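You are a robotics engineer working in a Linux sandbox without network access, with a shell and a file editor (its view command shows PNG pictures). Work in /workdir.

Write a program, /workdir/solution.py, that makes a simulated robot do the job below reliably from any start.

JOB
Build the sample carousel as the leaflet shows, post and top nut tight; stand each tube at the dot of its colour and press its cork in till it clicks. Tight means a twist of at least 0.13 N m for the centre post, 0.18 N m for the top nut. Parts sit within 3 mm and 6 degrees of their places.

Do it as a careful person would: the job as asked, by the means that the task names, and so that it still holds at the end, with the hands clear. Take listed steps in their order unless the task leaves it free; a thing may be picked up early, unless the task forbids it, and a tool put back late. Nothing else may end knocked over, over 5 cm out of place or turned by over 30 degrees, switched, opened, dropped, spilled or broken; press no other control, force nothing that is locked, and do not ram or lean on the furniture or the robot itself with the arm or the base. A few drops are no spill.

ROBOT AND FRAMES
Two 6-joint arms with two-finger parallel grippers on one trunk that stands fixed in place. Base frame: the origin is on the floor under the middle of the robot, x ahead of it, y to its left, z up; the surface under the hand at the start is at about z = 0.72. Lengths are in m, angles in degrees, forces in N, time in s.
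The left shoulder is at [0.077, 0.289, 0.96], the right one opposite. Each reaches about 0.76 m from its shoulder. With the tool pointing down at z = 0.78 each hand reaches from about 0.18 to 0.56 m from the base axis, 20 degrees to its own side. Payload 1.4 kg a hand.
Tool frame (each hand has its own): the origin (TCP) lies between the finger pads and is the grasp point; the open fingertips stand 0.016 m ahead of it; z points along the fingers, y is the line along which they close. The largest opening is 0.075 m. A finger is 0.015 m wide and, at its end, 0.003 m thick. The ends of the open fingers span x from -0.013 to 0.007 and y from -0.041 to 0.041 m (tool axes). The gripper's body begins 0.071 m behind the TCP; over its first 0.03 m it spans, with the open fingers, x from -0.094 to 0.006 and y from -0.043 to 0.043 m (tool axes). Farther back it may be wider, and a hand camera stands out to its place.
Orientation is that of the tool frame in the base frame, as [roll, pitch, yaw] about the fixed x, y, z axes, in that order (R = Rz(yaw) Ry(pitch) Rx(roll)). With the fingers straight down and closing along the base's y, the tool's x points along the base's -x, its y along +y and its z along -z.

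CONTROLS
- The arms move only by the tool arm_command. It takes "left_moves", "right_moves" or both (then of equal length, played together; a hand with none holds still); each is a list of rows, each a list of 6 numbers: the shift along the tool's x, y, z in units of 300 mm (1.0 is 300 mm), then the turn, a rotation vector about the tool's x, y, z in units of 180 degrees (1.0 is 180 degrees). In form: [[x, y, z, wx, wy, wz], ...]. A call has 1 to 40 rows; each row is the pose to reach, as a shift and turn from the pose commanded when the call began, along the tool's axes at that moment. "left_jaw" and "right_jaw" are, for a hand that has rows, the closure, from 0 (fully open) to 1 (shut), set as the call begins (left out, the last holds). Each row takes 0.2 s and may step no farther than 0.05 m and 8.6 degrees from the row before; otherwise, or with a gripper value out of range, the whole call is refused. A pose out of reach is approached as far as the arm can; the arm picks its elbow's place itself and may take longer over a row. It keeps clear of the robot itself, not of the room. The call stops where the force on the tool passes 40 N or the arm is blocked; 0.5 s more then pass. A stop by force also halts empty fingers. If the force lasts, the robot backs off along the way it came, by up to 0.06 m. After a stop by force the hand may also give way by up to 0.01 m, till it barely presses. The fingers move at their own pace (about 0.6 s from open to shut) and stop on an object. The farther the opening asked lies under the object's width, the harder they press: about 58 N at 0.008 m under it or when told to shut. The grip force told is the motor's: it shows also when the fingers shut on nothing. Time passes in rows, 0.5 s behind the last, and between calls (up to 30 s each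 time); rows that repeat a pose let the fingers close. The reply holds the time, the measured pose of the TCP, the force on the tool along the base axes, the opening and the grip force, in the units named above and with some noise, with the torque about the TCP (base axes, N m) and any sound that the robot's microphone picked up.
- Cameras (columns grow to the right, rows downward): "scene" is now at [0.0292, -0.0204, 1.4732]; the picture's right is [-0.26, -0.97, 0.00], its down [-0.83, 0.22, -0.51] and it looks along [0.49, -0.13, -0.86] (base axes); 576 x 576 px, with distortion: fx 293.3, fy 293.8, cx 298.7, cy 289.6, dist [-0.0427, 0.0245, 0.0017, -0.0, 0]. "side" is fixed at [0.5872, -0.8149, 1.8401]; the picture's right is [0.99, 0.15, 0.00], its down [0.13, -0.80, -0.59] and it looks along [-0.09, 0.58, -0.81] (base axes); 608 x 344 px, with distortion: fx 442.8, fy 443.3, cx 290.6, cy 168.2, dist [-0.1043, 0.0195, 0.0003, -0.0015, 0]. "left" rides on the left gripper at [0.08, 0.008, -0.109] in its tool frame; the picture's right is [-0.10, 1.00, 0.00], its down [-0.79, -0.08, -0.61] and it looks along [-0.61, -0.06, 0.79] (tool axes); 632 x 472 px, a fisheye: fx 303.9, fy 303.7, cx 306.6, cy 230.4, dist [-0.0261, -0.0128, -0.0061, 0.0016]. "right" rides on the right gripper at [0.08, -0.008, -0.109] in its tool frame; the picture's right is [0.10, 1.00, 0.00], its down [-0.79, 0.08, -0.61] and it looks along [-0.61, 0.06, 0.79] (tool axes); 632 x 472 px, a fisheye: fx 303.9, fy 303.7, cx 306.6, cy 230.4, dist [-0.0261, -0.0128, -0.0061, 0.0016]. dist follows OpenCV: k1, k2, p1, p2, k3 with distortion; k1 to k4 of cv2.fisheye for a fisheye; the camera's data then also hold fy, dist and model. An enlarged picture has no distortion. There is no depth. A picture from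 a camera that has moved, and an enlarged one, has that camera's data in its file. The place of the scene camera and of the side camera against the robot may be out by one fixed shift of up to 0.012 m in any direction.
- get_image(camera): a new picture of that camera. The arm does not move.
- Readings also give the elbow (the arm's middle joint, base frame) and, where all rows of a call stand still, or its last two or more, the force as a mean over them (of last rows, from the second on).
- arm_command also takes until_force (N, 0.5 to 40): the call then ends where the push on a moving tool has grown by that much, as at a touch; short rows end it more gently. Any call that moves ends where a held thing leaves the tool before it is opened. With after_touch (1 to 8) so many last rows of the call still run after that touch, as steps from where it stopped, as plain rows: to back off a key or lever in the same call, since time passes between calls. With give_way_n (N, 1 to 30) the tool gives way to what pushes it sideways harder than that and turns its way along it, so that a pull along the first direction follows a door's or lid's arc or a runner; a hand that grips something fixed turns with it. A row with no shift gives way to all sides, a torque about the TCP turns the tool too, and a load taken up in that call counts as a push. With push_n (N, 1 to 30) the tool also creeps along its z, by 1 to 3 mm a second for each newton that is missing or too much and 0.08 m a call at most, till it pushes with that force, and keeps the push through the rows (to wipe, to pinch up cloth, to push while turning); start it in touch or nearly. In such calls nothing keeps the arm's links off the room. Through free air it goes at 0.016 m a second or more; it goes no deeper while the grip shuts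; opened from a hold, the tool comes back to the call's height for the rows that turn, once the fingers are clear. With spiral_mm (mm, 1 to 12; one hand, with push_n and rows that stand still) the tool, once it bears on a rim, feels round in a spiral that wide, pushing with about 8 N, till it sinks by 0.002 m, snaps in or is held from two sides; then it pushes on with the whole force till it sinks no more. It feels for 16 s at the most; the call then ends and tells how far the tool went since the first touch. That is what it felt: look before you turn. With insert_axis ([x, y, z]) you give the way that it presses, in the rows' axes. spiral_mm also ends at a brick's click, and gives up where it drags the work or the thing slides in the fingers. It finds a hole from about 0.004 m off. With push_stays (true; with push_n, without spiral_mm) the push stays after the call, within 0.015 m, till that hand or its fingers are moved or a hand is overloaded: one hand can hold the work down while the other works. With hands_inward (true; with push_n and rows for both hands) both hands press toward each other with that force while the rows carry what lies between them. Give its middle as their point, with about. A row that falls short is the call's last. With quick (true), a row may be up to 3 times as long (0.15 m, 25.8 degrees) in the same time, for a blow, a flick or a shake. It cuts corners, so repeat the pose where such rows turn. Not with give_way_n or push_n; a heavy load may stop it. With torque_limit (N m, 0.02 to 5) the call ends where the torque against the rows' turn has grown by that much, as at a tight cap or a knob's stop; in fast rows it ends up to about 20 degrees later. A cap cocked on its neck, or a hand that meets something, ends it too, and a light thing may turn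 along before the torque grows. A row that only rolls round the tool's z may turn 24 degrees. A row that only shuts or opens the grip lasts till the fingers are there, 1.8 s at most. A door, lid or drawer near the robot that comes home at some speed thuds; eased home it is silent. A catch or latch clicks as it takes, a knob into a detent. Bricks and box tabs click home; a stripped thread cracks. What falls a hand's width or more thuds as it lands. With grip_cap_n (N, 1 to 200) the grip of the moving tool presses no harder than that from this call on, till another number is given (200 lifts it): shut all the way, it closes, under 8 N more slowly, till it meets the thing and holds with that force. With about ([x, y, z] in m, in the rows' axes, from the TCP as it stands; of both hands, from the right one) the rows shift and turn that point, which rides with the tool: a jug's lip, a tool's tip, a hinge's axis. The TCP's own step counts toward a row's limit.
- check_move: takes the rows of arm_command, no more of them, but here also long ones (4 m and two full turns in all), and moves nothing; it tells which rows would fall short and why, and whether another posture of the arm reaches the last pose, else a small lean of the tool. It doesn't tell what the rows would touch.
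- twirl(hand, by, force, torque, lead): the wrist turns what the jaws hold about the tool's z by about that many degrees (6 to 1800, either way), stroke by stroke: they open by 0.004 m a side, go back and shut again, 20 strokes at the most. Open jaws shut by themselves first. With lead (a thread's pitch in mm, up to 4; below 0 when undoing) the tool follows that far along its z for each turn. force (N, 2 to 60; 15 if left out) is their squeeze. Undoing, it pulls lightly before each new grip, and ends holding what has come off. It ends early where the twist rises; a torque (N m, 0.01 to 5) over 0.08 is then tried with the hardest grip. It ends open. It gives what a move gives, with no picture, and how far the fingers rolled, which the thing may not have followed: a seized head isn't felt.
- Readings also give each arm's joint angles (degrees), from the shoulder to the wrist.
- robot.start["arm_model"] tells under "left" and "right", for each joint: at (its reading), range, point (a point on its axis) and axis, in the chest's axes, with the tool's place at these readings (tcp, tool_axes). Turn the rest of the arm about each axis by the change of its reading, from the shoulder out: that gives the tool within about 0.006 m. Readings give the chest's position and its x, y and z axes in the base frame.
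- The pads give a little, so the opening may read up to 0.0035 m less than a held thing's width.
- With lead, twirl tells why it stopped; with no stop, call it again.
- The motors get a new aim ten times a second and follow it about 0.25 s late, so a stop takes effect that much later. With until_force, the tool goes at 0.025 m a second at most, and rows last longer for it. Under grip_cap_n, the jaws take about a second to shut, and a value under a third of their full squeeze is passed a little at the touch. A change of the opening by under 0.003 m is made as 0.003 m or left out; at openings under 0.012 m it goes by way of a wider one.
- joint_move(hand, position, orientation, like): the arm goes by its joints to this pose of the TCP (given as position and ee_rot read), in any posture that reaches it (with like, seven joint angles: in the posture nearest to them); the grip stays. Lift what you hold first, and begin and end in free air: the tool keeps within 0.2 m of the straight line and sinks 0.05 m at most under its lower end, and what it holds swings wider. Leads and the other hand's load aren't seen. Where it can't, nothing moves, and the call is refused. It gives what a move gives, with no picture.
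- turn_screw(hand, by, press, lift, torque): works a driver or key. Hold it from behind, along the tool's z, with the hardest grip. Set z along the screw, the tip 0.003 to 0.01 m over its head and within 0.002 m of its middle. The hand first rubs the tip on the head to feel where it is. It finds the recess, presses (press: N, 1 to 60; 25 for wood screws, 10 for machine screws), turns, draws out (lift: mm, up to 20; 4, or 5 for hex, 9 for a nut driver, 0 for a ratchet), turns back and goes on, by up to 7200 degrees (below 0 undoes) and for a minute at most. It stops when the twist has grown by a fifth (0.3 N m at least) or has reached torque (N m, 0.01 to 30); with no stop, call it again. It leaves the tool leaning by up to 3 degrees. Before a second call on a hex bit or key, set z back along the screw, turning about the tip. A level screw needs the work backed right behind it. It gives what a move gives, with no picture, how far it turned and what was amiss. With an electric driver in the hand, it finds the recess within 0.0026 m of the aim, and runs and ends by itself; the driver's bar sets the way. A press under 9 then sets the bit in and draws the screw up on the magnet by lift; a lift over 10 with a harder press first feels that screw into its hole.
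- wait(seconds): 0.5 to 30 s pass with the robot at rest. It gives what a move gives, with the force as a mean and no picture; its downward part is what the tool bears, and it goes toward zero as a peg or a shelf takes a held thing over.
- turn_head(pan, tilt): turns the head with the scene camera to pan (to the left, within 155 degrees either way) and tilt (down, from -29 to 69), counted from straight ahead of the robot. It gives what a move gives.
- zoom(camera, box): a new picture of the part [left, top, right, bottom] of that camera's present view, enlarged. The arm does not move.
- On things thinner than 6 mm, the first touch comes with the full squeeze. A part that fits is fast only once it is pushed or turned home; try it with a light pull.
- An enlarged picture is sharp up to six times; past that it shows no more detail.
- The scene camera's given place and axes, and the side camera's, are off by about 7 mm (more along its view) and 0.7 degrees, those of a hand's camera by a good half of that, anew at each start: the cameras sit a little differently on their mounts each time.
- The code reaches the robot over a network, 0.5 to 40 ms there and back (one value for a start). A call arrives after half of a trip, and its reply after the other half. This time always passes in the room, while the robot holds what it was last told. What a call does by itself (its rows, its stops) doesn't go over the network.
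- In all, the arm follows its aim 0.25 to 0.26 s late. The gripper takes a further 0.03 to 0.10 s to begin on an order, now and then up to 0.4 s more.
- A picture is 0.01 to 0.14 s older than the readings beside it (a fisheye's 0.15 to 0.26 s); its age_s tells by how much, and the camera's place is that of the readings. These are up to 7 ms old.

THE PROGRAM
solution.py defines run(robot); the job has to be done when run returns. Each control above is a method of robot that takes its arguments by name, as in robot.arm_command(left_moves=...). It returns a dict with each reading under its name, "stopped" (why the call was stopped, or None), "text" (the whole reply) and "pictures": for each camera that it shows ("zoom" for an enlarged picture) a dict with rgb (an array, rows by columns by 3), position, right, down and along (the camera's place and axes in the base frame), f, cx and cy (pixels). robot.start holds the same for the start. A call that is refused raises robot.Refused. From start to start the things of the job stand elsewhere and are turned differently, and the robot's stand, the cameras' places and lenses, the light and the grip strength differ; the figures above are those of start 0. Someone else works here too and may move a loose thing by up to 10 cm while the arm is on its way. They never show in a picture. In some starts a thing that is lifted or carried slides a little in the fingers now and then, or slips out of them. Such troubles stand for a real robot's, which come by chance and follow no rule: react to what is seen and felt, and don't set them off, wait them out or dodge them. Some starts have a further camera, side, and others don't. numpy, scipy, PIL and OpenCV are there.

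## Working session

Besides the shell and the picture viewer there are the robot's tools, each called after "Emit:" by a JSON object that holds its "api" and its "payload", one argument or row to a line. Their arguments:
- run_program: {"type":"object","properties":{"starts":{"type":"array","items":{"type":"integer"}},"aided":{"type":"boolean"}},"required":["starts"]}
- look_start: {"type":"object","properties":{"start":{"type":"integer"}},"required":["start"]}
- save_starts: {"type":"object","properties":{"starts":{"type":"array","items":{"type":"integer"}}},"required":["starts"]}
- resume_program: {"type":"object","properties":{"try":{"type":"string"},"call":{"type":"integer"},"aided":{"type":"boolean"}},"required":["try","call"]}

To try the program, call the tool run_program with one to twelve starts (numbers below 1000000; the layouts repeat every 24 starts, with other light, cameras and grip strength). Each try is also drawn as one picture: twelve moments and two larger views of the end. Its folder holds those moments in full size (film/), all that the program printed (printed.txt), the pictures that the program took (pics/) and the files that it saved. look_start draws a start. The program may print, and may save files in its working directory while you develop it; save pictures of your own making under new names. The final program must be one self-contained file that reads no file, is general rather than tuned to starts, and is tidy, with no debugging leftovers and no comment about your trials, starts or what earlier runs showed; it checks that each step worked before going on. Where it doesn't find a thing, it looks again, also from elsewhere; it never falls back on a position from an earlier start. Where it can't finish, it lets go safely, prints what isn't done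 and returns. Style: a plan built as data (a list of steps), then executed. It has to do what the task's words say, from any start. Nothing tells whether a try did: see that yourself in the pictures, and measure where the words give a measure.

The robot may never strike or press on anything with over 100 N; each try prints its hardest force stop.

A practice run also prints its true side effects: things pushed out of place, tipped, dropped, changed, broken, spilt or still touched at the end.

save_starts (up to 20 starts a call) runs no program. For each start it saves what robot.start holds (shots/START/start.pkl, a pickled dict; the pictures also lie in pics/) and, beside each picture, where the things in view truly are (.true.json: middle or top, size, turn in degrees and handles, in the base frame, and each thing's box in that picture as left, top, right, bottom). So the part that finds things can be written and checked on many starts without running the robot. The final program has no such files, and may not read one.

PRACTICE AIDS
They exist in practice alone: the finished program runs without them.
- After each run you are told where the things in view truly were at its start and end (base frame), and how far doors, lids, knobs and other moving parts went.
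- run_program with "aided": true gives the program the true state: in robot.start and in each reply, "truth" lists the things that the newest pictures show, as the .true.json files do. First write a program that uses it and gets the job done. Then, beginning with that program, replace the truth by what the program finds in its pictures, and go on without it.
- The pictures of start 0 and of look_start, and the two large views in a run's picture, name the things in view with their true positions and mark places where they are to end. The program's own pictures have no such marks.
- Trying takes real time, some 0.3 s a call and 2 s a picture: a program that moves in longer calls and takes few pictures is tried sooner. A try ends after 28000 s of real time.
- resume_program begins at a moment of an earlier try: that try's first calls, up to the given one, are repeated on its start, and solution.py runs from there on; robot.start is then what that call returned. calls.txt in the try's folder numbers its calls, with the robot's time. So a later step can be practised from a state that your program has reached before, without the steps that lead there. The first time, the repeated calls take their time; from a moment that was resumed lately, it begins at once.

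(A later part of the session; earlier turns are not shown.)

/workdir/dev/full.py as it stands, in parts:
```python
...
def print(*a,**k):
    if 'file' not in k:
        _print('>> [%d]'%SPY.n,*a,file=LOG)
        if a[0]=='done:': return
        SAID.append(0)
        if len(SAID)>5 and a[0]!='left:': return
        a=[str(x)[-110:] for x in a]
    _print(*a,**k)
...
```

```bash
cd /workdir && cat src/70_assembly.py src/80_plan.py
```

```text
# ---------------------------------------------------------------------------
# Fitting the parts together
# ---------------------------------------------------------------------------

PROBES = [np.zeros(3)] * 3 + list(ring(0.0015, 0, 4))
SCREW_PUSH = 12
CORK_PUSHES = (16, 20, 23, 26, 29, 32)


@dataclass(frozen=True)
class Seat:
    """Where a part belongs, in the base's frame.

    `catches` are the heights over the seat at which its foot has to find a hole or a stud, from the top down;
    `rest` is the most by which it may stay over the seat when it has found them all, and
    `skew` the most degrees by which it may be turned from one of the base's seven directions.
    """

    place: tuple
    catches: tuple
    rest: float
    skew: float = 180
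    leans: tuple = WORKING_LEANS

    @property
    def lift(self):
        return self.catches[0] + 0.024

    def pose(self, world):
        return world.get("base").pose @ frame(p=self.place)

    def has(self, world, pose):
        offset = inverse(self.pose(world)) @ pose
        return (offset[2, 3] < self.rest and length(offset[:2, 3]) < 0.005
                and abs(wrap(heading(offset[:2, 0]), 360 / 7)) < self.skew)


TUBES = [f"{colour} tube" for colour in COLOURS]
POCKETS = dict(zip(TUBES, ring(POCKET_CIRCLE, 0.01, 7)))
SEATS = {"post": Seat((0, 0, 0.0206), (0.0114,), 0.006),
         "disc": Seat((0, 0, 0.0706), (0.027,), 0.003, 2, WORKING_LEANS + (-8, -16, -24)),
         "nut": Seat((0, 0, 0.0886), (0.009,), 0.007),
         **{tube: Seat(tuple(place), (0.0666, 0.01), 0.005) for tube, place in POCKETS.items()}}
CORK_SEATS = {tube: Seat(tuple(place + 0.083 * UP), (0.012,), 0.006) for tube, place in POCKETS.items()}


def see_on_carousel(world, hand, view, thing, guess, heights=(0.0,)):
    """The pose of a part, held or not, that is at one of several heights over a guess."""
    others = world.resting(thing) if thing is hand.load else in_the_way(world, hand, view, thing)
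    doubt = [0.001, 0.001, 0.002, 0.015, 0.015, 0.05 if thing.shape is DISC else 1e-6]
    pose, share = sight(thing.shape, [shifted(guess, z * UP) for z in heights], view, 0.003, lambda _: doubt, others)
    if share < 0.25:
        raise Unseen(thing)
    return pose


def see_placed(world, thing, hand):
    view = see_carousel(world, hand)
    thing.pose = see_on_carousel(world, hand, view, thing, thing.pose, (0, -0.002, -0.004))


def work_in(hand, seat, azimuth, catch, guide=None):
    """Takes the load's foot past a height over its seat at which it may catch, and tries around if it does.

    A load that passes through a hole at the height `guide` is swung about it.
    """
    def go(height, push):
        foot = height * UP + correction
        axes = None if guide is None else aligning(UP, unit(guide * UP - foot))
        hand.follow([carrying(hand, seat @ frame(axes, foot), azimuth)], push, 0.004)
        return carry(inverse(seat), load_pose(hand)[:3, 3])

    correction = np.zeros(3)
    for probe in PROBES:
        go(catch + 0.004, 0)
        offset = go(catch - 0.007, 2)
        if offset[2] < catch - 0.0035:
            return True
        go(catch + 0.011, 0)
        correction = ((correction + probe - offset) * [1, 1, 0]).clip(-0.003, 0.003)
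    return False


def holes_over_pockets(world, hand, seat, lift):
    """The best of the azimuths at which the held disc's holes are over the base's pockets."""
    azimuths = np.arange(7) * 360 / 7 - heading((inverse(seat) @ carrying(hand, seat, 0) @ hand.load_pose)[:3, 0])
    return max(azimuths, key=lambda azimuth: comfort(world, hand, hand.load, carrying(hand, seat, azimuth), lift))


def feel_for(world, thing, seat):
    """Closes a hand on a part that should be in its seat, going by the carousel; tells the hand and its azimuth."""
    station = Station(world, thing, thing.pose, seat.leans)
    hold = station.link(station)
    if hold.hand is None:
        raise Trouble(f"no grip takes the {thing.kind} in its seat")
    hover(world, thing, hold)
    see_carousel(world, hold.hand)
    thing.pose = shifted(seat.pose(world), seat.rest / 2 * UP)
    grasp(world, thing, hold, thing.pose)
    thing.placed = True
    return hold.hand, hold.azimuth


def bring_home(world, thing, seat):
    """Gets a part into its seat; tells the hand, which still holds it, and its azimuth."""
    thing.spare_grip = None
    if seat.has(world, thing.pose):
        return feel_for(world, thing, seat)
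    hold = fetch(world, thing, seat)
    hand, azimuth = hold.hand, hold.azimuth
    for _ in range(4):
        if thing.shape is DISC:
            azimuth = holes_over_pockets(world, hand, seat.pose(world), seat.lift)
        world.travel(hand, shifted(carrying(hand, seat.pose(world), azimuth), seat.lift * UP))
        see_load(hand)
        see_carousel(world, hand)
        goal = seat.pose(world)
        if thing.shape is DISC:
            azimuth -= wrap(heading((inverse(goal) @ carrying(hand, goal, azimuth) @ hand.load_pose)[:3, 0]), 360 / 7)
        hand.slide(shifted(carrying(hand, goal, azimuth), (seat.lift - 0.012) * UP), 0.005)
        hand.anchor()
        if all(work_in(hand, goal, azimuth, catch, guide) for catch, guide in zip(seat.catches, (None,) + seat.catches)):
            hand.follow([carrying(hand, goal, azimuth)], 3, 0.005)
            pose = load_pose(hand)
            with suppress(Unseen):
                pose = see_on_carousel(world, hand, see_carousel(world, hand), thing, pose, (0, -0.004, 0.004, -0.008, 0.008))
            if seat.has(world, pose) or thing.shape is CORK and hand.clicked:
                thing.pose, thing.placed, hand.load_pose = pose, True, inverse(hand.pose) @ pose
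                return hand, azimuth
        hand.follow([shifted(carrying(hand, goal, azimuth), seat.lift * UP)])
    raise Trouble(f"the {thing.kind} does not go in")


def set_in_place(world, kind):
    """Stands a part in its seat, lets go, and looks whether it sits there."""
    thing, seat = world.get(kind), SEATS[kind]
    for _ in range(3):
        hands = vantages(world, carry(seat.pose(world), thing.shape.height / 2 * UP))
        if not thing.placed:
            hand, azimuth = bring_home(world, thing, seat)
            hand.follow([carrying(hand, frame(seat.pose(world)[:3, :3], thing.place), azimuth)], 0)
            let_go(hand)
            hands = itertools.chain([hand], hands)
        try:
            first_sight(hands, partial(see_placed, world, thing))
        except Unseen as unseen:
            thing.placed = unseen.thing is not thing
            raise
        thing.placed = seat.has(world, thing.pose)
        if thing.placed:
            if thing.shape is TUBE:  # its pocket tells its place better than its faint glass does
                thing.pose = seat.pose(world)
            return
    raise Trouble(f"the {kind} does not stay in its place")


def cork_for(world, seat):
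    """The cork that is in a tube's mouth already, or else the farthest loose one."""
    corks = [thing for thing in world.things if thing.shape is CORK and seat.has(world, thing.pose)] or world.loose("cork")
    if not corks:
        raise Trouble("no further cork is to be seen")
    return max(corks, key=lambda cork: length(cork.place - world.get("base").place))


def press_cork(world, tube):
    """Presses a cork into a tube, harder and harder until it clicks."""
    if tube in world.corked:
        return
    seat = CORK_SEATS[tube]
    hand, azimuth = bring_home(world, cork_for(world, seat), seat)
    pose = carrying(hand, seat.pose(world), azimuth)
    for push in CORK_PUSHES:
        if hand.holds and not hand.clicked:
            with suppress(Stopped):
                hand.follow([pose], push, 0.008)
                hand.pause()
    if hand.clicked:
        world.corked.add(tube)
        hand.load.pose = seat.pose(world)
    hand.follow([pose], 0)
    let_go(hand)
    if tube not in world.corked:
        raise Trouble(f"the cork of the {tube} does not click")


def longest_stroke(world, thing):
    """Hand and tool poses of the longest clockwise turn that a hand can give a standing part."""
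    options = []
    for hand, lean in itertools.product(world.hands, WORKING_LEANS[1:]):
        azimuths = hand.bearing(thing.place) + np.arange(100, -101, -10)
        poses = [thing.grip.pose(frame(p=thing.place), azimuth, lean) for azimuth in azimuths]
        for good, run in itertools.groupby(poses, lambda pose: comfort(world, hand, thing, pose) > 5):
            run = list(run)
            if good and len(run) > 3:
                options.append((10 * len(run) - 2 * lean, hand, [shifted(pose, -thing.place) for pose in run]))
    if not options:
        raise Trouble(f"no hand can turn the {thing.kind}")
    return max(options, key=lambda option: option[0])[1:]


def turn_once(hand, thing, arc, twist):
    """One stroke along the poses of an arc, pressing down so that the base stays; True if it met the twist."""
    close_on(hand, thing)
    hand.follow(arc[:1], SCREW_PUSH)
    at, resisted = 0, 0
    while at < len(arc) - 1 and resisted < 2:
        ahead = arc[at + 1:at + (2 if resisted else 4)]
        hand.follow(ahead, SCREW_PUSH, turn=5.1)
        at += len(ahead)
        resisted = resisted + 1 if hand.torque[2] > twist else 0
    hand.follow([arc[at]], 0)
    hand.jaws(thing.grip.opening)
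    if resisted < 2:
        hand.follow(arc[at - 1::-1], step=0.03, turn=8.4)
    return resisted == 2


def tighten(world, kind, twist):
    """Screws a part down in strokes until it sits on its seat and resists with more than the twist."""
    thing, seat = world.get(kind), SEATS[kind]
    tight = False
    for _ in range(14):
        hand, arc = longest_stroke(world, thing)
        world.travel(hand, shifted(arc[0], thing.place + thing.headroom * UP), thing.grip.opening)
        see_placed(world, thing, hand)
        if tight and thing.place[2] - seat.pose(world)[2, 3] < 0.001:
            return
        poses = [shifted(pose, np.r_[seat.pose(world)[:2, 3], thing.place[2]]) for pose in arc]
        reach_down(hand, poses[0])
        tight = any(turn_once(hand, thing, poses, twist) for _ in range(4))
        hand.rise(thing.headroom)
    raise Trouble(f"the {kind} does not get tight")


# ---------------------------------------------------------------------------
# The plan
# ---------------------------------------------------------------------------

PATIENCE = 8  # failures in a row


@dataclass(frozen=True)
class Step:
    """Steps of one stage may be done in any order."""

    stage: int
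    text: str
    part: str
    action: callable
    onto: str = "base"


PLAN = [Step(0, "find the parts", "base", get_to_know),
        Step(1, "make room around the base", "cork", make_room),
        Step(2, "stand the post on the base's stud", "post", partial(set_in_place, kind="post")),
        Step(3, "tighten the post", "post", partial(tighten, kind="post", twist=0.24)),
        Step(4, "slide the disc onto the post", "disc", partial(set_in_place, kind="disc")),
        Step(5, "set the top nut on the post", "nut", partial(set_in_place, kind="nut")),
        Step(6, "tighten the top nut", "nut", partial(tighten, kind="nut", twist=0.28)),
        *[Step(7, f"stand the {tube} at its dot", tube, partial(set_in_place, kind=tube)) for tube in TUBES],
        *[Step(8, f"press a cork into the {tube}", "cork", partial(press_cork, tube=tube), tube) for tube in TUBES]]


def next_step(world, steps, failures):
    """Of the earliest stage, the step with the nearest part and the farthest place, as the arm has the most room then.

    One that keeps failing lets the others go first.
    """
    def distance(kind):
        return min((length(thing.place - hand.root) for thing in world.things for hand in world.hands
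                    if thing.kind == kind), default=0)

    return min(steps, key=lambda step: (step.stage, failures[step] // 2, distance(step.part), -distance(step.onto)))


def note_loss(world, thing, pose):
    """A part that has left the fingers over its seat may have fallen into it; any other has to be searched for."""
    for seat in CORK_SEATS.values() if thing.shape is CORK else [SEATS[thing.kind]]:
        if length((pose - seat.pose(world))[:2, 3]) < 0.015:
            thing.pose = seat.pose(world)
            return
    world.things.remove(thing)


def withdraw(world, hand):
    """Parks a hand, empty and open: what it still holds stays in its seat or goes onto the table."""
    if hand.load is None and gap(hand.read, parking(hand))[0] < 0.02:
        return
    with suppress(Stopped):
        hand.pause()
    if hand.holds and not hand.load.placed:
        set_aside(world, hand)
    if hand.load and not hand.load.placed:
        note_loss(world, hand.load, load_pose(hand))
    hand.load = None
    hand.jaws(max(hand.opening + 0.008, 0.036))
    hand.rise(max(0.0, OVER_ALL - hand.pose[2, 3]))
    world.park(hand)


def recover(world, step, attempt):
    """After a failed step: frees the hands and looks at the whole table again."""
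    world.may_lie.add(step.part)
    for hand in world.hands:
        withdraw(world, hand)
    if world.things:
        look_again(world, (0.0, 0.05, -0.04)[attempt % 3])


def execute(world, plan, troubles):
    """Works off a plan, and tells the steps that are not done."""
    steps, failures = list(plan), dict.fromkeys(plan, 0)
    step, in_a_row = None, 0
    while steps and in_a_row < PATIENCE:
        try:
            if in_a_row:
                recover(world, step, sum(failures.values()))
            step = next_step(world, steps, failures)
            step.action(world)
        except troubles as trouble:
            print(f"trouble with '{step.text}': {trouble}")
            failures[step] += 1
            in_a_row += 1
            for hand in world.hands:
                hand.snags.append(hand.goal)
        else:
            print("done:", step.text)
            steps.remove(step)
            in_a_row = 0
    return steps


def run(robot):
    world, troubles = World([Hand(robot, side) for side in ("left", "right")]), (Trouble, robot.Refused)
    undone = execute(world, PLAN, troubles)
    for hand in world.hands:
        try:
            withdraw(world, hand)
        except troubles as trouble:
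            print(f"the {hand.side} hand stays where it is: {trouble}")
    for step in undone:
        print("not done:", step.text)
```

```bash
cd /workdir && cat dev/ed.py dev/full.py dev/drops.py dev/harness.py build.py; cat dev/t22.py
```

```text
def sub(f,a,b,n=1):
    f='/workdir/'+f; s=open(f).read(); assert s.count(a)>=1,(f,a)
    if n: assert s.count(a)==n,(f,a,s.count(a))
    open(f,'w').write(s.replace(a,b))
def between(f,a,b,new):
    f='/workdir/'+f; s=open(f).read(); i=s.index(a); j=s.index(b,i) if b else len(s); open(f,'w').write(s[:i]+new+s[j:])
def logged(name,describe,owner=None):
    f=getattr(owner,name) if owner else globals()[name]
    def g(*a,**k):
        say(' [%d] %s %s'%(SPY.n,name,describe(*a,**k))); return f(*a,**k)
    if owner: setattr(owner,name,g)
    else: globals()[name]=g
mm=lambda p:(np.asarray(p)*1e3).round().astype(int)
logged('pick',lambda W,t,h:'%s at %s axis %s: %s lean %d az %d mark %.0f'%(t.kind,mm(t.place),t.pose[:3,2].round(2),h.hand.side,h.lean,h.azimuth,h.mark))
logged('put_down',lambda W,h,goal,az:'at %s axis %s az %d'%(mm(goal[:3,3]),goal[:3,2].round(2),az))
logged('work_in',lambda h,seat,az,catch,guide=None:'catch %.4f az %.0f'%(catch,az))
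logged('turn_once',lambda h,t,arc,tw:'%s %d'%(h.side,len(arc)))
logged('look_again',lambda W,a:''); logged('withdraw',lambda W,h:h.side+' %.4f'%h.opening); logged('set_aside',lambda W,h:''); logged('let_go',lambda h:''); logged('examine',lambda W,t:'')
_move=World.move
def move(self,hand,goal,opening=None):
    t0=time.process_time(); _move(self,hand,goal,opening); say('  [%d] moved %s to %s off %.1f mm %.1f deg F %s w %.1f cpu %.1f'%(SPY.n,hand.side,mm(goal[:3,3]),gap(hand.pose,goal)[0]*1e3,gap(hand.pose,goal)[1],hand.force.round(),hand.opening*1e3,time.process_time()-t0))
World.move=move
_close=close_on
def close_on(h,t):
    try: _close(h,t)
    finally: say('  [%d] closed w %.1f g %.0f'%(SPY.n,h.opening*1e3,h.reply[h.side+'_grasp_force']))
_find=Survey.find
def find(self,wanted,others,may_lie,misses):
    r=_find(self,wanted,others,may_lie,misses); say('  found',', '.join('%s %d %s%s'%(t.kind[:3],m*100,mm(t.place[:2]),'' if t.upright else ' lying') for t,m in r)); return r
Survey.find=find
_stock=take_stock
def take_stock(W,views):
    os.makedirs('sv',exist_ok=True); dump(dict(cal=[(h.side,r,s) for h,r,s in CAL.sightings] if 'CAL' in globals() else None,start=SPY.start,views=views,base=W.get('base').pose,things=W.things,misses=W.misses,may_lie=W.may_lie),'sv/%04d.pkl'%SPY.n); _stock(W,views)
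_print=print
def print(*a,**k):
    if 'file' not in k:
        _print('>> [%d]'%SPY.n,*a,file=LOG)
        if a[0]=='done:': return
        SAID.append(0)
        if len(SAID)>5 and a[0]!='left:': return
        a=[str(x)[-110:] for x in a]
    _print(*a,**k)
SAID=[]
def run(robot):
    W,todo=begin(robot)
    try:
        left=[s.text for s in PLAN] if todo is None else list(todo)
        def saving(s):
            def act(W):
                save(W,s.text[:5]+s.text[-12:],list(left))
                try: s.action(W)
                except Trouble: save(W,'trouble',list(left)); raise
                left.remove(s.text)
            return replace(s,action=act)
        plan=[saving(s) for s in PLAN if s.text in left]
        if todo is not None and 'trouble' in open('/workdir/dev/resume.txt').read(): recover(W,plan[0],1)
        undone=execute(W,plan,(Trouble,robot.Refused))
        for h in W.hands: withdraw(W,h)
        save(W,'end',[]); print('left:',len(undone))
    except Exception:
        traceback.print_exc(file=LOG); print('left:','crash',traceback.format_exc())
import re
_m=re.search(r'start(\d+)',os.getcwd()); STARTNO=int(_m.group(1)) if _m else 0
RNG=np.random.default_rng(STARTNO); DROP=dict(at=None,n={})
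CHANCE={'post':(.8,2),'tube':(.35,3),'nut':(.4,1),'disc':(.25,1),'cork':(.25,2)}
if STARTNO>=1000:
    _grasp=grasp
    def grasp(W,t,hold,seen):
        _grasp(W,t,hold,seen); k=t.kind.split()[-1]; p,most=CHANCE[k]
        DROP['at']=int(RNG.integers(2,42)) if RNG.random()<p and DROP['n'].get(k,0)<most else None
    _play=Hand.play
    def play(self,aims,opening=None,**o):
        if self.load is None or DROP['at'] is None or opening is not None or self.load.placed: return _play(self,aims,opening,**o)
        if DROP['at']>=len(aims): DROP['at']-=len(aims); return _play(self,aims,opening,**o)
        i,DROP['at']=DROP['at'],None; k=self.load.kind.split()[-1]; DROP['n'][k]=DROP['n'].get(k,0)+1
        if i: _play(self,aims[:i])
        say('## [%d] DROP %s at %s axis %s'%(SPY.n,self.load.kind,mm(load_pose(self)[:3,3]),load_pose(self)[:3,2].round(2)))
        _play(self,(aims[i:]+aims[-1:]*2)[:2],self.opening+.0045); _play(self,[self.aim]*2,0); self.anchor()
        raise Stopped('the held thing left the tool')
    Hand.play=play
    if STARTNO%2==0: PLAN=[s for s in PLAN if s.stage<8]
import pickle, time, sys, traceback
sys.path.insert(0,'/workdir/dev')
from devtools import *
class Spy:
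    def __init__(s,robot,n=0): s._r=robot; s.n=n; s.start=robot.start; s.Refused=robot.Refused; s.last=robot.start
    def __getattr__(s,k):
        f=getattr(s._r,k)
        def g(**kw):
            r=f(**kw); s.n+=1
            if 'time_s' in r and 'left_position' in r: s.last=r
            x={a:b for a,b in r.items() if not a.startswith(('left_','right_','chest','head','time_s','text','pictures','left joints','right joints','stops so')) and b}
            if x: say('  [%d %s] !! %s'%(s.n,k,x))
            return r
        return g
def say(*a): print(*a,file=LOG)
SPY=None; VIEWS=[]
_look=Hand.look
def look(self,points=None):
    v=_look(self,points); v.call=SPY.n; return v
Hand.look=look
def overlay(v,shape,pose,others,name):
    im=v.rgb[...,::-1].copy()
    for u in seen_outline(shape,pose,v,others)[1]: cv2.circle(im,tuple((u*16).round().astype(int).tolist()),16,(0,255,0),-1,cv2.LINE_AA,4)
    os.makedirs('ov',exist_ok=True); cv2.imwrite(f'ov/{name}.jpg',im)
_sight=sight
def sight(shape,guesses,view,radius,doubt,others=()):
    p,share=_sight(shape,guesses,view,radius,doubt,others)
    if SPY and hasattr(view,'call'):
        nm=[k for k,v in globals().items() if isinstance(v,Shape) and v==shape and k.isupper()]; nm=(nm[0] if nm else 'STACK')+'_'+sys._getframe(1).f_code.co_name.replace('see_','')[:5]
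        overlay(view,shape,p,others,'%04d_%s'%(view.call,nm)); d=twist_of(inverse(guesses[0])@p)*np.repeat([1e3,57.3],3)
        say('  [%d] fit %s %.2f at %s moved %s'%(view.call,nm,share,(p[:3,3]*1e3).round(1),d.round(1)))
        os.makedirs('sg',exist_ok=True); dump(dict(shape=shape,guesses=guesses,view=view,radius=radius,doubt=doubt(guesses[0]),others=[copy.copy(o) for o in others],pose=p,share=share),'sg/%04d_%s.pkl'%(view.call,nm))
    return p,share
def save(world,tag,extra=None):
    rob=[h.robot for h in world.hands]
    for h in world.hands: h.robot=None
    st=dict(n=SPY.n,hands=[{k:v for k,v in h.__dict__.items()} for h in world.hands],world={k:v for k,v in world.__dict__.items() if k not in ('hands','parked_balls')},extra=extra,t=SPY.last['time_s'])
    os.makedirs('st',exist_ok=True); dump(st,'st/%04d_%s.pkl'%(SPY.n,tag.replace(' ','_')))
    for h,r in zip(world.hands,rob): h.robot=r
    say('== %s: call %d, t %.0f, real %.0f, cpu %.0f'%(tag,SPY.n,SPY.last['time_s'],time.time()-T0,time.process_time()))
def begin(robot):
    global SPY,T0
    T0=time.time()
    if robot.start.get('time_s',1)==0:
        SPY=Spy(robot); return World([Hand(SPY,s) for s in ('left','right')]),None
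    st=load(open('/workdir/dev/resume.txt').read().strip(),globals()); SPY=Spy(robot,st['n'])
    hands=[]
    for d in st['hands']:
        h=object.__new__(Hand); h.__dict__.update(clicked=False,snags=[],goal=np.eye(4)); h.__dict__.update(d); h.robot=SPY; hands.append(h)
    W=World(hands); W.__dict__.update(st['world'])
    if W.first_extent is None: W.first_extent=W.extent
    for t in W.things: t.shape=BASE if t.kind=='base' else KINDS[t.kind].shape
    for h in hands:
        if h.load: h.load.shape=KINDS[h.load.kind].shape
    return W,st['extra']
_add=Calibration.add
def add(self,hand,read,s):
    global CAL; CAL=self
    pred=twist_of(inverse(self.base)@self.effect(hand,read)[1]@s)*np.repeat([1e3,57.3],3)
    _add(self,hand,read,s); m=[length(twist_of(inverse(self.effect(h,r)[1]@x)@self.base)/self.NOISE) for h,r,x in self.sightings]; say('  cal',hand.side,hand.joints(read).round(),'pred',pred.round(1),'miss %.1f'%max(m))
Calibration.add=add
Hand.force=property(lambda self:np.array(self.reply.get(self.side + "_mean force", self.reply[self.side + "_force"])))
"""python3 build.py [devfile] : concatenates src/*.py into lib (dev/lib.py) and solution.py (+ dev tail)"""
import glob,sys
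src=''.join(open(f).read() for f in sorted(glob.glob('/workdir/src/*.py')))
open('/workdir/dev/lib.py','w').write(src)
if len(sys.argv)>1:
    if sys.argv[1]=='final': open('/workdir/solution.py','w').write(src)
    else: open('/workdir/solution.py','w').write(src+''.join('\n\n'+open(f).read() for f in sys.argv[1:]))
"""planning only: do grips exist for all parts?"""
from devtools import *; from lib import *; import time
def truew(s):
    from t15 import kind
    class R: start=pickle.load(open(f'/workdir/shots/{s}/start.pkl','rb'))
    W=World([Hand(R,k) for k in ('left','right')]); T=true_things(s)
    for t in T:
        k=kind(t); sh=BASE if k=='base' else KINDS[k].shape
        Rm=about(UP,t['yaw']-90)
        if k=='post' and t['tilt']>45:
            Rm=about(UP,t['yaw']+FLIP)@about([0,1,0],90); P=frame(Rm,t['centre']-Rm[:,2]*.0385)
        else: P=frame(Rm,[*t['centre'][:2],t['foot_top_z'][0]])
        W.things.append(Thing(k,sh,P,k=='base'))
    b=W.get('base').place; yaw=-45 if abs(wrap(heading(W.get('disc').place-b)+90))>25 or W.get('orange tube').place[0]>.6 else 0
    rk=np.array([t.place for t in W.things if t.shape is TUBE and t.place[2]>.722])
    u=rk[:,:2]-rk[:,:2].mean(0); yaw=min((0,-45),key=lambda a:np.ptp(np.array([t.place for t in W.things])@toward(a)))
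    cl=[p[:2]+.02*(i*toward(yaw)+j*toward(yaw+90))[:2] for p in rk for i in (-1,0,1) for j in(-1,0,1)]
    W.clutter=np.c_[cl,np.full(len(cl),.014),np.full(len(cl),.752)]; W.fence(yaw)
    g=np.mgrid[0:1:.009,-.7:.8:.009].reshape(2,-1).T; D=ring(1.,0,36)[:,:2]
    W.bare=g[(g@D.T<np.max([D@t.place[:2] for t in W.things],axis=0)).all(1)]
    return W
FLIP=int(os.environ.get('FLIP',0))
def getw(s):
    if s>=100: return truew(s-100)
    W=load(f'w/{s}.pkl')
    for t in W.things: t.shape=BASE if t.kind=='base' else KINDS[t.kind].shape
    for h in W.hands: h.reply=dict(h.reply)
    return W
def at(h,pose):
    r=h.to_read(pose); h.reply[h.side+'_position']=r[:3,3]; h.reply[h.side+'_ee_rot']=Rotation.from_matrix(r[:3,:3]).as_euler('xyz',degrees=True)
def go(W,h,pose,op):
    o=W.other(h); at(o,parking(o)@o.distortion(parking(o)))
    w=W.way(h,pose,op)
    if not w and os.environ.get('WHY'):
        from t23 import parts,fmt
        print('NOWAY',h.side,'load' if h.load else '',h.pose[:3,3].round(3),fmt(parts(W,h,h.pose,op,(),True)),'->',pose[:3,3].round(3),fmt(parts(W,h,pose,op,(),True)))
    at(h,pose); return '' if w else 'NOWAY'
def sim(W,t,seat):
    out=''; lift=seat.catches[0]+.024
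    for i in range(4):
        final=Station(W,t,seat.pose(W),seat.leans,lift)
        hold,st=next_move(W,t,final)
        if st is None:
            if os.environ.get('WHY'):
                from t23 import why; print('at',t.place.round(3)); why(W,t,top=3); print('seat',seat.pose(W)[:3,3].round(3)); why(W,t,seat.pose(W),top=4)
            return out+'FAIL'
        h=hold.hand; g=GRIPS[t.shape]; P=g.pose(t.pose,hold.azimuth,hold.lean)
        out+=go(W,h,shifted(P,t.headroom*UP),g.opening); h.load,h.load_pose=t,inverse(P)@t.pose; at(h,shifted(P,.04*UP))
        then=st.hold(h,hold.lean); Q=carrying(h,st.pose,then.azimuth); out+=go(W,h,shifted(Q,(lift if st is final else .03)*UP),g.width); h.load=None
        t.pose=st.pose; at(h,shifted(Q,t.headroom*UP)); out+='%s%d:%d'%(h.side[0],hold.lean,hold.mark)+('' if st is final else '>' if t.upright else '~')
        if st is final: t.placed=True; return out
    return out+'LOOP'
if __name__=='__main__':
  for s in map(int,sys.argv[1:]):
    W=getw(s); t0=time.time(); out=[]
    for h in W.hands: at(h,parking(h))
    steps=PLAN[1:]
    while steps:
        st=next_step(W,steps,dict.fromkeys(steps,0)); steps.remove(st)
        if st.action is make_room:
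            import lib
            def rl(W,t,hold,station): out.append('room %s%d:%d'%(hold.hand.side[0],hold.lean,hold.mark)); t.pose=station.pose
            lib.relay=rl; make_room(W); continue
        k=st.action.keywords
        try:
            if st.action.func is set_in_place: out.append(k['kind'][:3]+' '+sim(W,W.get(k['kind']),SEATS[k['kind']]))
            elif st.action.func is tighten: h,arc=longest_stroke(W,W.get(k['kind'])); out.append('[%s%d %d]'%(h.side[0],round(math.degrees(math.acos(-arc[0][2,2]))),10*len(arc)-10))
            else:
                if not W.loose('cork'): W.things.append(Thing('cork',CORK,spare)); W.loose('cork')
                spare=min(W.loose('cork'),key=lambda t:length(t.place-W.get('base').place)).pose if len(W.loose('cork'))>2 else spare
                c=max([t for t in W.things if t.kind=='cork' and not t.placed],key=lambda t:length(t.place-W.get('base').place)); out.append(sim(W,c,CORK_SEATS[k['tube']]))
        except Trouble as e: out.append('TROUBLE %s'%e)
    print(s,' '.join(out),'behind %d'%heading(W.boards[0]),'%.0fs'%(time.time()-t0),flush=True)
```

```bash
cd /workdir && grep -H "_recog" runs/0{29,30,32}_*/dev.log | head -3; grep -H "_recog" runs/0{29,30,32}_*/dev.log | awk '$5<0.36' | cut -c1-150 | head -60
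```

```text
runs/029_start84/dev.log:  [89] fit POST_recog 0.64 at [ 424.5 -216.2  731.6] moved [ 0.4  0.2  6.1  1.3  0.  -0. ]
runs/029_start84/dev.log:  [92] fit POST_recog 0.77 at [ 423.9 -215.7  729.6] moved [ 2.4  0.   0.8 -0.1  0.1  0. ]
runs/029_start84/dev.log:  [112] fit POST_recog 0.70 at [ 411.5 -209.6  718.2] moved [-9.   1.5 -1.8 -0.1 -0.2  0. ]
runs/029_start84/dev.log:  [931] fit CORK_recog 0.03 at [359.2  92.7 720.5] moved [ 5.1 18.7  0.4 -0.   0.  -0. ]
runs/029_start84/dev.log:  [932] fit CORK_recog 0.02 at [359.6  92.7 720.7] moved [ 5.5 18.7  0.7  0.   0.   0. ]
runs/029_start85/dev.log:  [90] fit POST_recog -0.04 at [ 505.4 -197.9  730.9] moved [ 0.   7.5 -1.6  0.2  0.   0. ]
runs/029_start85/dev.log:  [130] fit POST_recog 0.03 at [ 452.6 -149.   719.4] moved [-6.3  7.4 -0.6 -0.  -0.  -0. ]
runs/029_start85/dev.log:  [131] fit POST_recog -0.03 at [ 456.2 -149.6  719.4] moved [-6.3  3.7 -0.6 -0.   0.  -0. ]
runs/029_start87/dev.log:  [219] fit DISC_recog 0.07 at [ 494.7 -329.7  718.7] moved [-2.5  0.9 -1.4  0.   0.  -0.4]
runs/029_start87/dev.log:  [220] fit DISC_recog 0.11 at [ 495.5 -355.5  717.7] moved [ -3.7 -24.9  -2.3  -0.    0.    0.2]
runs/029_start94/dev.log:  [963] fit CORK_recog 0.01 at [ 303.7 -169.7  720.6] moved [-12.5   5.4  -0.   -0.    0.   -0. ]
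runs/029_start94/dev.log:  [964] fit CORK_recog 0.16 at [ 343.9 -182.4  721.9] moved [27.7 -7.2  1.5  0.  -0.  -0. ]
runs/029_start95/dev.log:  [544] fit TUBE_recog 0.34 at [612.3 -32.6 723.6] moved [ 0.9  0.5  0.2 -0.2 -0.  -0. ]
runs/029_start95/dev.log:  [602] fit TUBE_recog 0.25 at [648.5   1.8 723.5] moved [ 0.   1.6  1.   0.2 -0.   0. ]
runs/030_start107/dev.log:  [693] fit TUBE_recog 0.35 at [708.7  25.8 710.1] moved [ 0.8  2.4 -9.9  0.1 -0.   0. ]
runs/030_start97/dev.log:  [650] fit TUBE_recog 0.32 at [650.5 132.7 720.8] moved [-0.1  2.7 -1.1  0.1 -0.1  0. ]
runs/030_start98/dev.log:  [649] fit TUBE_recog 0.35 at [579.2 136.6 720.7] moved [-1.2  2.7 -0.1  0.2 -0.1  0. ]
runs/030_start99/dev.log:  [227] fit DISC_recog 0.19 at [ 378.8 -271.5  718.3] moved [-4.   1.  -1.7 -0.   0.1 -0. ]
runs/030_start99/dev.log:  [228] fit DISC_recog 0.19 at [ 379.2 -271.7  717.9] moved [-3.7  0.9 -2.1 -0.   0.1 -0.2]
runs/032_start100/dev.log:  [645] fit TUBE_recog 0.33 at [625.7  92.2 719.8] moved [-3.2  3.4 -0.2  0.1 -0.2 -0. ]
runs/032_start1008/dev.log:  [139] fit POST_recog -0.05 at [330.9 -38.4 731.5] moved [ -0.6  -6.1   5.3 -12.2  -0.2  -0. ]
runs/032_start1008/dev.log:  [140] fit POST_recog 0.34 at [355.7 -32.8 732.3] moved [-1.5  8.7 25.9  1.8 -0.   0. ]
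runs/032_start1008/dev.log:  [755] fit TUBE_recog 0.23 at [ 378.1 -218.5  733.1] moved [-0.4 -0.5  1.   0.2  0.  -0. ]
runs/032_start1008/dev.log:  [756] fit TUBE_recog 0.24 at [ 378.  -218.5  733.5] moved [-0.8 -0.3  1.1  0.2  0.  -0. ]
runs/032_start1008/dev.log:  [1180] fit TUBE_recog 0.24 at [ 378.2 -217.6  733.3] moved [-0.6 -0.8  1.8  0.3  0.  -0. ]
runs/032_start1008/dev.log:  [1181] fit TUBE_recog 0.24 at [ 378.3 -217.7  733.2] moved [-0.5 -0.8  1.7  0.3  0.  -0. ]
runs/032_start1015/dev.log:  [144] fit POST_recog 0.01 at [ 410.  -230.5  729.6] moved [ 1.3  6.4  0.5  0.1  0.  -0. ]
runs/032_start1015/dev.log:  [702] fit TUBE_recog 0.31 at [296.7 238.2 731.3] moved [ 2.1  2.7  0.6 -0.3  0.   0. ]
runs/032_start1015/dev.log:  [869] fit TUBE_recog 0.11 at [410.3 286.6 732.8] moved [-40.6  25.5  12.4  16.7  88.3 -16.7]
runs/032_start1015/dev.log:  [870] fit TUBE_recog 0.07 at [517.  238.2 733. ] moved [  66.1  -22.9   13.7 -111.3   29.1  110.1]
runs/032_start1016/dev.log:  [141] fit POST_recog 0.06 at [658.4 247.8 731.1] moved [  2.7   4.   43.  149.3   0.   -0. ]
runs/032_start1016/dev.log:  [142] fit POST_recog 0.13 at [601.  221.2 730.8] moved [  3.   30.4 -14.5  58.    0.   -0. ]
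runs/032_start1016/dev.log:  [187] fit POST_recog 0.23 at [625.2 180.4 729.1] moved [   1.9  -28.6   40.6 -113.2    0.2   -0.1]
runs/032_start1016/dev.log:  [188] fit POST_recog 0.12 at [693.8 189.3 731.6] moved [ -0.7   3.7 -20.6  -1.7   0.   -0. ]
runs/032_start1016/dev.log:  [233] fit POST_recog 0.01 at [633.  152.8 730.9] moved [ 0.   8.1  8.8  1.8  0.  -0. ]
runs/032_start1016/dev.log:  [234] fit POST_recog 0.18 at [692.9 154.  731.4] moved [  -0.6  -26.3   57.9 -122.4   -0.1   -0.1]
runs/032_start1016/dev.log:  [270] fit POST_recog 0.12 at [660.7 252.6 731.1] moved [  2.2   5.4  47.3 149.1   0.   -0.1]
runs/032_start1016/dev.log:  [271] fit POST_recog 0.16 at [607.1 221.3 730.7] moved [  2.5  25.  -11.6  58.    0.1  -0. ]
runs/032_start1016/dev.log:  [317] fit POST_recog 0.32 at [674.7 189.7 729.2] moved [  1.8   8.9  64.7 173.9  -0.    0.2]
runs/032_start1024/dev.log:  [90] fit POST_recog -0.11 at [ 390.6 -111.9  731.9] moved [-0.2  4.1  0.1  0.9 -0.   0. ]
runs/032_start1024/dev.log:  [270] fit POST_recog 0.06 at [681.7 152.6 731. ] moved [ -0.1 -14.5  -5.3  -5.6  -0.   -0. ]
runs/032_start1024/dev.log:  [271] fit POST_recog 0.21 at [679.  158.7 731.2] moved [-0.2 -7.8 -5.3  0.3 -0.   0. ]
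runs/032_start1024/dev.log:  [307] fit POST_recog -0.03 at [645.1 220.9 730.4] moved [   0.6   -8.    64.9 -175.5    0.    -0. ]
runs/032_start1024/dev.log:  [308] fit POST_recog -0.07 at [695.3 254.9 729.8] moved [ 1.2 -7.6  4.3 -0.6 -0.  -0. ]
runs/032_start1024/dev.log:  [353] fit POST_recog 0.03 at [620.3 163.6 730.9] moved [  0.1  24.   56.  125.5  -0.    0.1]
runs/032_start1024/dev.log:  [354] fit POST_recog 0.03 at [619.5 163.7 730.7] moved [  0.2  23.5  56.6 125.1  -0.    0.1]
runs/032_start1024/dev.log:  [393] fit POST_recog 0.11 at [716.3 234.3 730.5] moved [  3.1  25.5  24.1 118.1  -0.2   0.4]
runs/032_start1024/dev.log:  [394] fit POST_recog 0.09 at [685.6 206.6 734. ] moved [-0.2 -7.7 -0.6 -0.9 -0.  -0. ]
runs/032_start1024/dev.log:  [430] fit POST_recog -0.02 at [721.8 187.3 731.8] moved [-0.1 -0.2 -0.6  0.2 -0.  -0. ]
runs/032_start1024/dev.log:  [431] fit POST_recog 0.01 at [720.5 186.9 731.9] moved [-0.2 -0.1  0.8  0.3 -0.   0. ]
runs/032_start1025/dev.log:  [160] fit POST_recog 0.18 at [612.1  28.8 728.2] moved [  3.1  22.3  53.  126.   -0.1   0.3]
runs/032_start1025/dev.log:  [161] fit POST_recog 0.08 at [642.8  20.  731.5] moved [ -0.1  42.8  28.5 115.6  -0.2   0.2]
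runs/032_start1025/dev.log:  [207] fit POST_recog 0.35 at [678.5  64.9 730.8] moved [   0.1  -30.1   45.9 -118.5   -0.    -0. ]
runs/032_start1027/dev.log:  [903] fit TUBE_recog 0.06 at [732.    0.9 733. ] moved [ -0.7  -2.   87.3 176.   -0.    0.9]
runs/032_start1027/dev.log:  [904] fit TUBE_recog 0.06 at [649.1 -25.4 732.9] moved [ 0.3  6.   0.7  3.8  0.  -0. ]
runs/032_start1027/dev.log:  [1056] fit TUBE_recog 0.27 at [369.1 -76.1 732.9] moved [-0.2  2.6  1.9  0.6 -0.  -0. ]
runs/032_start1027/dev.log:  [1059] fit TUBE_recog 0.31 at [370.  -77.9 733. ] moved [-0.3 -1.2 -1.6  0.9 -0.  -0. ]
runs/032_start97/dev.log:  [701] fit TUBE_recog 0.25 at [650.2 133.5 720.7] moved [-0.8  4.7 -1.4  0.1 -0.1  0. ]
runs/032_start97/dev.log:  [702] fit TUBE_recog 0.27 at [649.8 133.6 720.9] moved [-1.2  4.9 -1.2  0.1 -0.1  0. ]
```

```bash
cd /workdir && cat runs/0{29,30,32}_*/dev.log | grep " fit " | awk '{print $3, $4}' | python3 -c "
import sys,collections,numpy as np
d=collections.defaultdict(list)
for l in sys.stdin:
    k,v=l.split(); d[k].append(float(v))
for k,v in sorted(d.items()):
    v=np.sort(v); print('%-14s n=%4d'%(k,len(v)), 'lowest',v[:12].round(2),'p5 %.2f med %.2f'%(np.percentile(v,5),np.median(v)))
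"; grep -h "trouble with" runs/0{29,30}_*/dev.log runs/032_start{97,100,101}/dev.log | sed 's/>> \[[0-9]*\] //' | sort | uniq -c | sort -rn
```

```text
CORK_load      n= 428 lowest [0.1  0.17 0.43 0.43 0.43 0.45 0.45 0.47 0.47 0.47 0.47 0.49] p5 0.51 med 0.60
CORK_on_ca     n= 180 lowest [-0.09  0.04  0.08  0.12  0.12  0.13  0.13  0.16  0.16  0.17  0.17  0.17] p5 0.17 med 0.35
CORK_recog     n= 215 lowest [0.01 0.02 0.03 0.16 0.6  0.64 0.64 0.65 0.65 0.65 0.66 0.66] p5 0.66 med 0.75
DISC_load      n=  90 lowest [0.39 0.59 0.61 0.61 0.61 0.64 0.64 0.65 0.65 0.66 0.66 0.66] p5 0.62 med 0.76
DISC_on_ca     n=  61 lowest [0.62 0.64 0.65 0.66 0.66 0.66 0.66 0.68 0.69 0.7  0.7  0.7 ] p5 0.66 med 0.75
DISC_recog     n=  45 lowest [0.07 0.11 0.19 0.19 0.45 0.78 0.79 0.79 0.79 0.79 0.8  0.8 ] p5 0.19 med 0.80
NUT_load       n=  64 lowest [0.44 0.44 0.45 0.48 0.48 0.49 0.49 0.5  0.5  0.5  0.5  0.51] p5 0.48 med 0.58
NUT_on_ca      n= 212 lowest [0.27 0.34 0.35 0.38 0.39 0.39 0.41 0.41 0.41 0.41 0.41 0.41] p5 0.41 med 0.55
NUT_recog      n=  31 lowest [0.55 0.57 0.59 0.59 0.59 0.6  0.61 0.61 0.61 0.61 0.63 0.63] p5 0.58 med 0.63
POST_load      n= 165 lowest [0.3  0.32 0.4  0.4  0.43 0.43 0.43 0.43 0.46 0.48 0.5  0.53] p5 0.46 med 0.69
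POST_on_ca     n= 164 lowest [0.43 0.44 0.47 0.48 0.49 0.49 0.51 0.52 0.52 0.52 0.52 0.52] p5 0.52 med 0.65
POST_recog     n= 175 lowest [-0.11 -0.07 -0.05 -0.04 -0.03 -0.03 -0.02  0.01  0.01  0.01  0.03  0.03] p5 0.01 med 0.65
POST_right     n=  88 lowest [0.09 0.23 0.43 0.45 0.45 0.46 0.47 0.48 0.48 0.48 0.48 0.49] p5 0.45 med 0.54
STACK_fits     n=1395 lowest [-0.06 -0.06 -0.05 -0.04 -0.03 -0.03 -0.02 -0.02 -0.01 -0.01 -0.01  0.01] p5 0.35 med 0.77
STACK_match    n= 433 lowest [0.11 0.11 0.13 0.13 0.18 0.2  0.2  0.24 0.28 0.31 0.31 0.31] p5 0.61 med 0.79
TUBE_load      n= 611 lowest [0.17 0.29 0.29 0.3  0.3  0.3  0.31 0.32 0.33 0.34 0.36 0.36] p5 0.46 med 0.65
TUBE_on_ca     n= 557 lowest [0.   0.   0.   0.   0.   0.   0.   0.   0.   0.   0.   0.02] p5 0.11 med 0.43
TUBE_recog     n= 316 lowest [0.06 0.06 0.07 0.11 0.23 0.24 0.24 0.24 0.25 0.25 0.27 0.27] p5 0.34 med 0.57
TUBE_right     n=  13 lowest [0.06 0.09 0.09 0.16 0.17 0.19 0.2  0.24 0.3  0.32 0.34 0.36] p5 0.08 med 0.20
      8 trouble with 'stand the orange tube at its dot': no grip takes the orange tube toward its place
      8 trouble with 'press a cork into the orange tube': the base is not seen where it should be
      6 trouble with 'stand the post on the base's stud': no grip takes the post toward its place
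      5 trouble with 'stand the blue tube at its dot': the blue tube is not to be seen
      5 trouble with 'press a cork into the purple tube': the cork does not go in
      3 trouble with 'stand the blue tube at its dot': no grip takes the blue tube toward its place
      2 trouble with 'stand the post on the base's stud': the fingers missed the post
      2 trouble with 'slide the disc onto the post': the disc is not seen where it should be
      2 trouble with 'slide the disc onto the post': the disc does not go in
      1 trouble with 'tighten the top nut': no free way for the right hand
      1 trouble with 'stand the post on the base's stud': the right hand: stopped in row 33 (right hand): the held thing left the tool; the commanded pose is now the measured one
      1 trouble with 'stand the post on the base's stud': the post is not seen where it should be
      1 trouble with 'stand the post on the base's stud': the post has slipped out of the fingers
      1 trouble with 'stand the post on the base's stud': the left hand: stopped in row 4 (left hand): the held thing left the tool; the commanded pose is now the measured one
      1 trouble with 'stand the green tube at its dot': the green tube is not seen where it should be
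      1 trouble with 'stand the blue tube at its dot': the left hand: stopped in row 4 (left hand): the held thing left the tool; the commanded pose is now the measured one
      1 trouble with 'slide the disc onto the post': the fingers missed the disc
      1 trouble with 'slide the disc onto the post': no hand gets a free view
      1 trouble with 'slide the disc onto the post': no grip takes the disc toward its place
      1 trouble with 'press a cork into the red tube': the cork is not seen where it should be
      1 trouble with 'press a cork into the orange tube': the right hand: stopped in row 8 (right hand): the force on the tool passed its limit at 50 N (the readings are from after the stop); the commanded pose is now the measured one
      1 trouble with 'press a cork into the orange tube': the right hand: stopped in row 6 (right hand): the force on the tool passed its limit at 44 N (the readings are from after the stop); the commanded pose is now the measured one
      1 trouble with 'press a cork into the orange tube': the right hand: stopped in row 33 (right hand): the force on the tool passed its limit at 42 N (the readings are from after the stop); the commanded pose is now the measured one
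      1 trouble with 'press a cork into the orange tube': the right hand: stopped in row 28 (right hand): the force on the tool passed its limit at 40 N (the readings are from after the stop); the commanded pose is now the measured one
      1 trouble with 'press a cork into the orange tube': the cork does not go in
      1 trouble with 'press a cork into the blue tube': the cork is not seen where it should be
```

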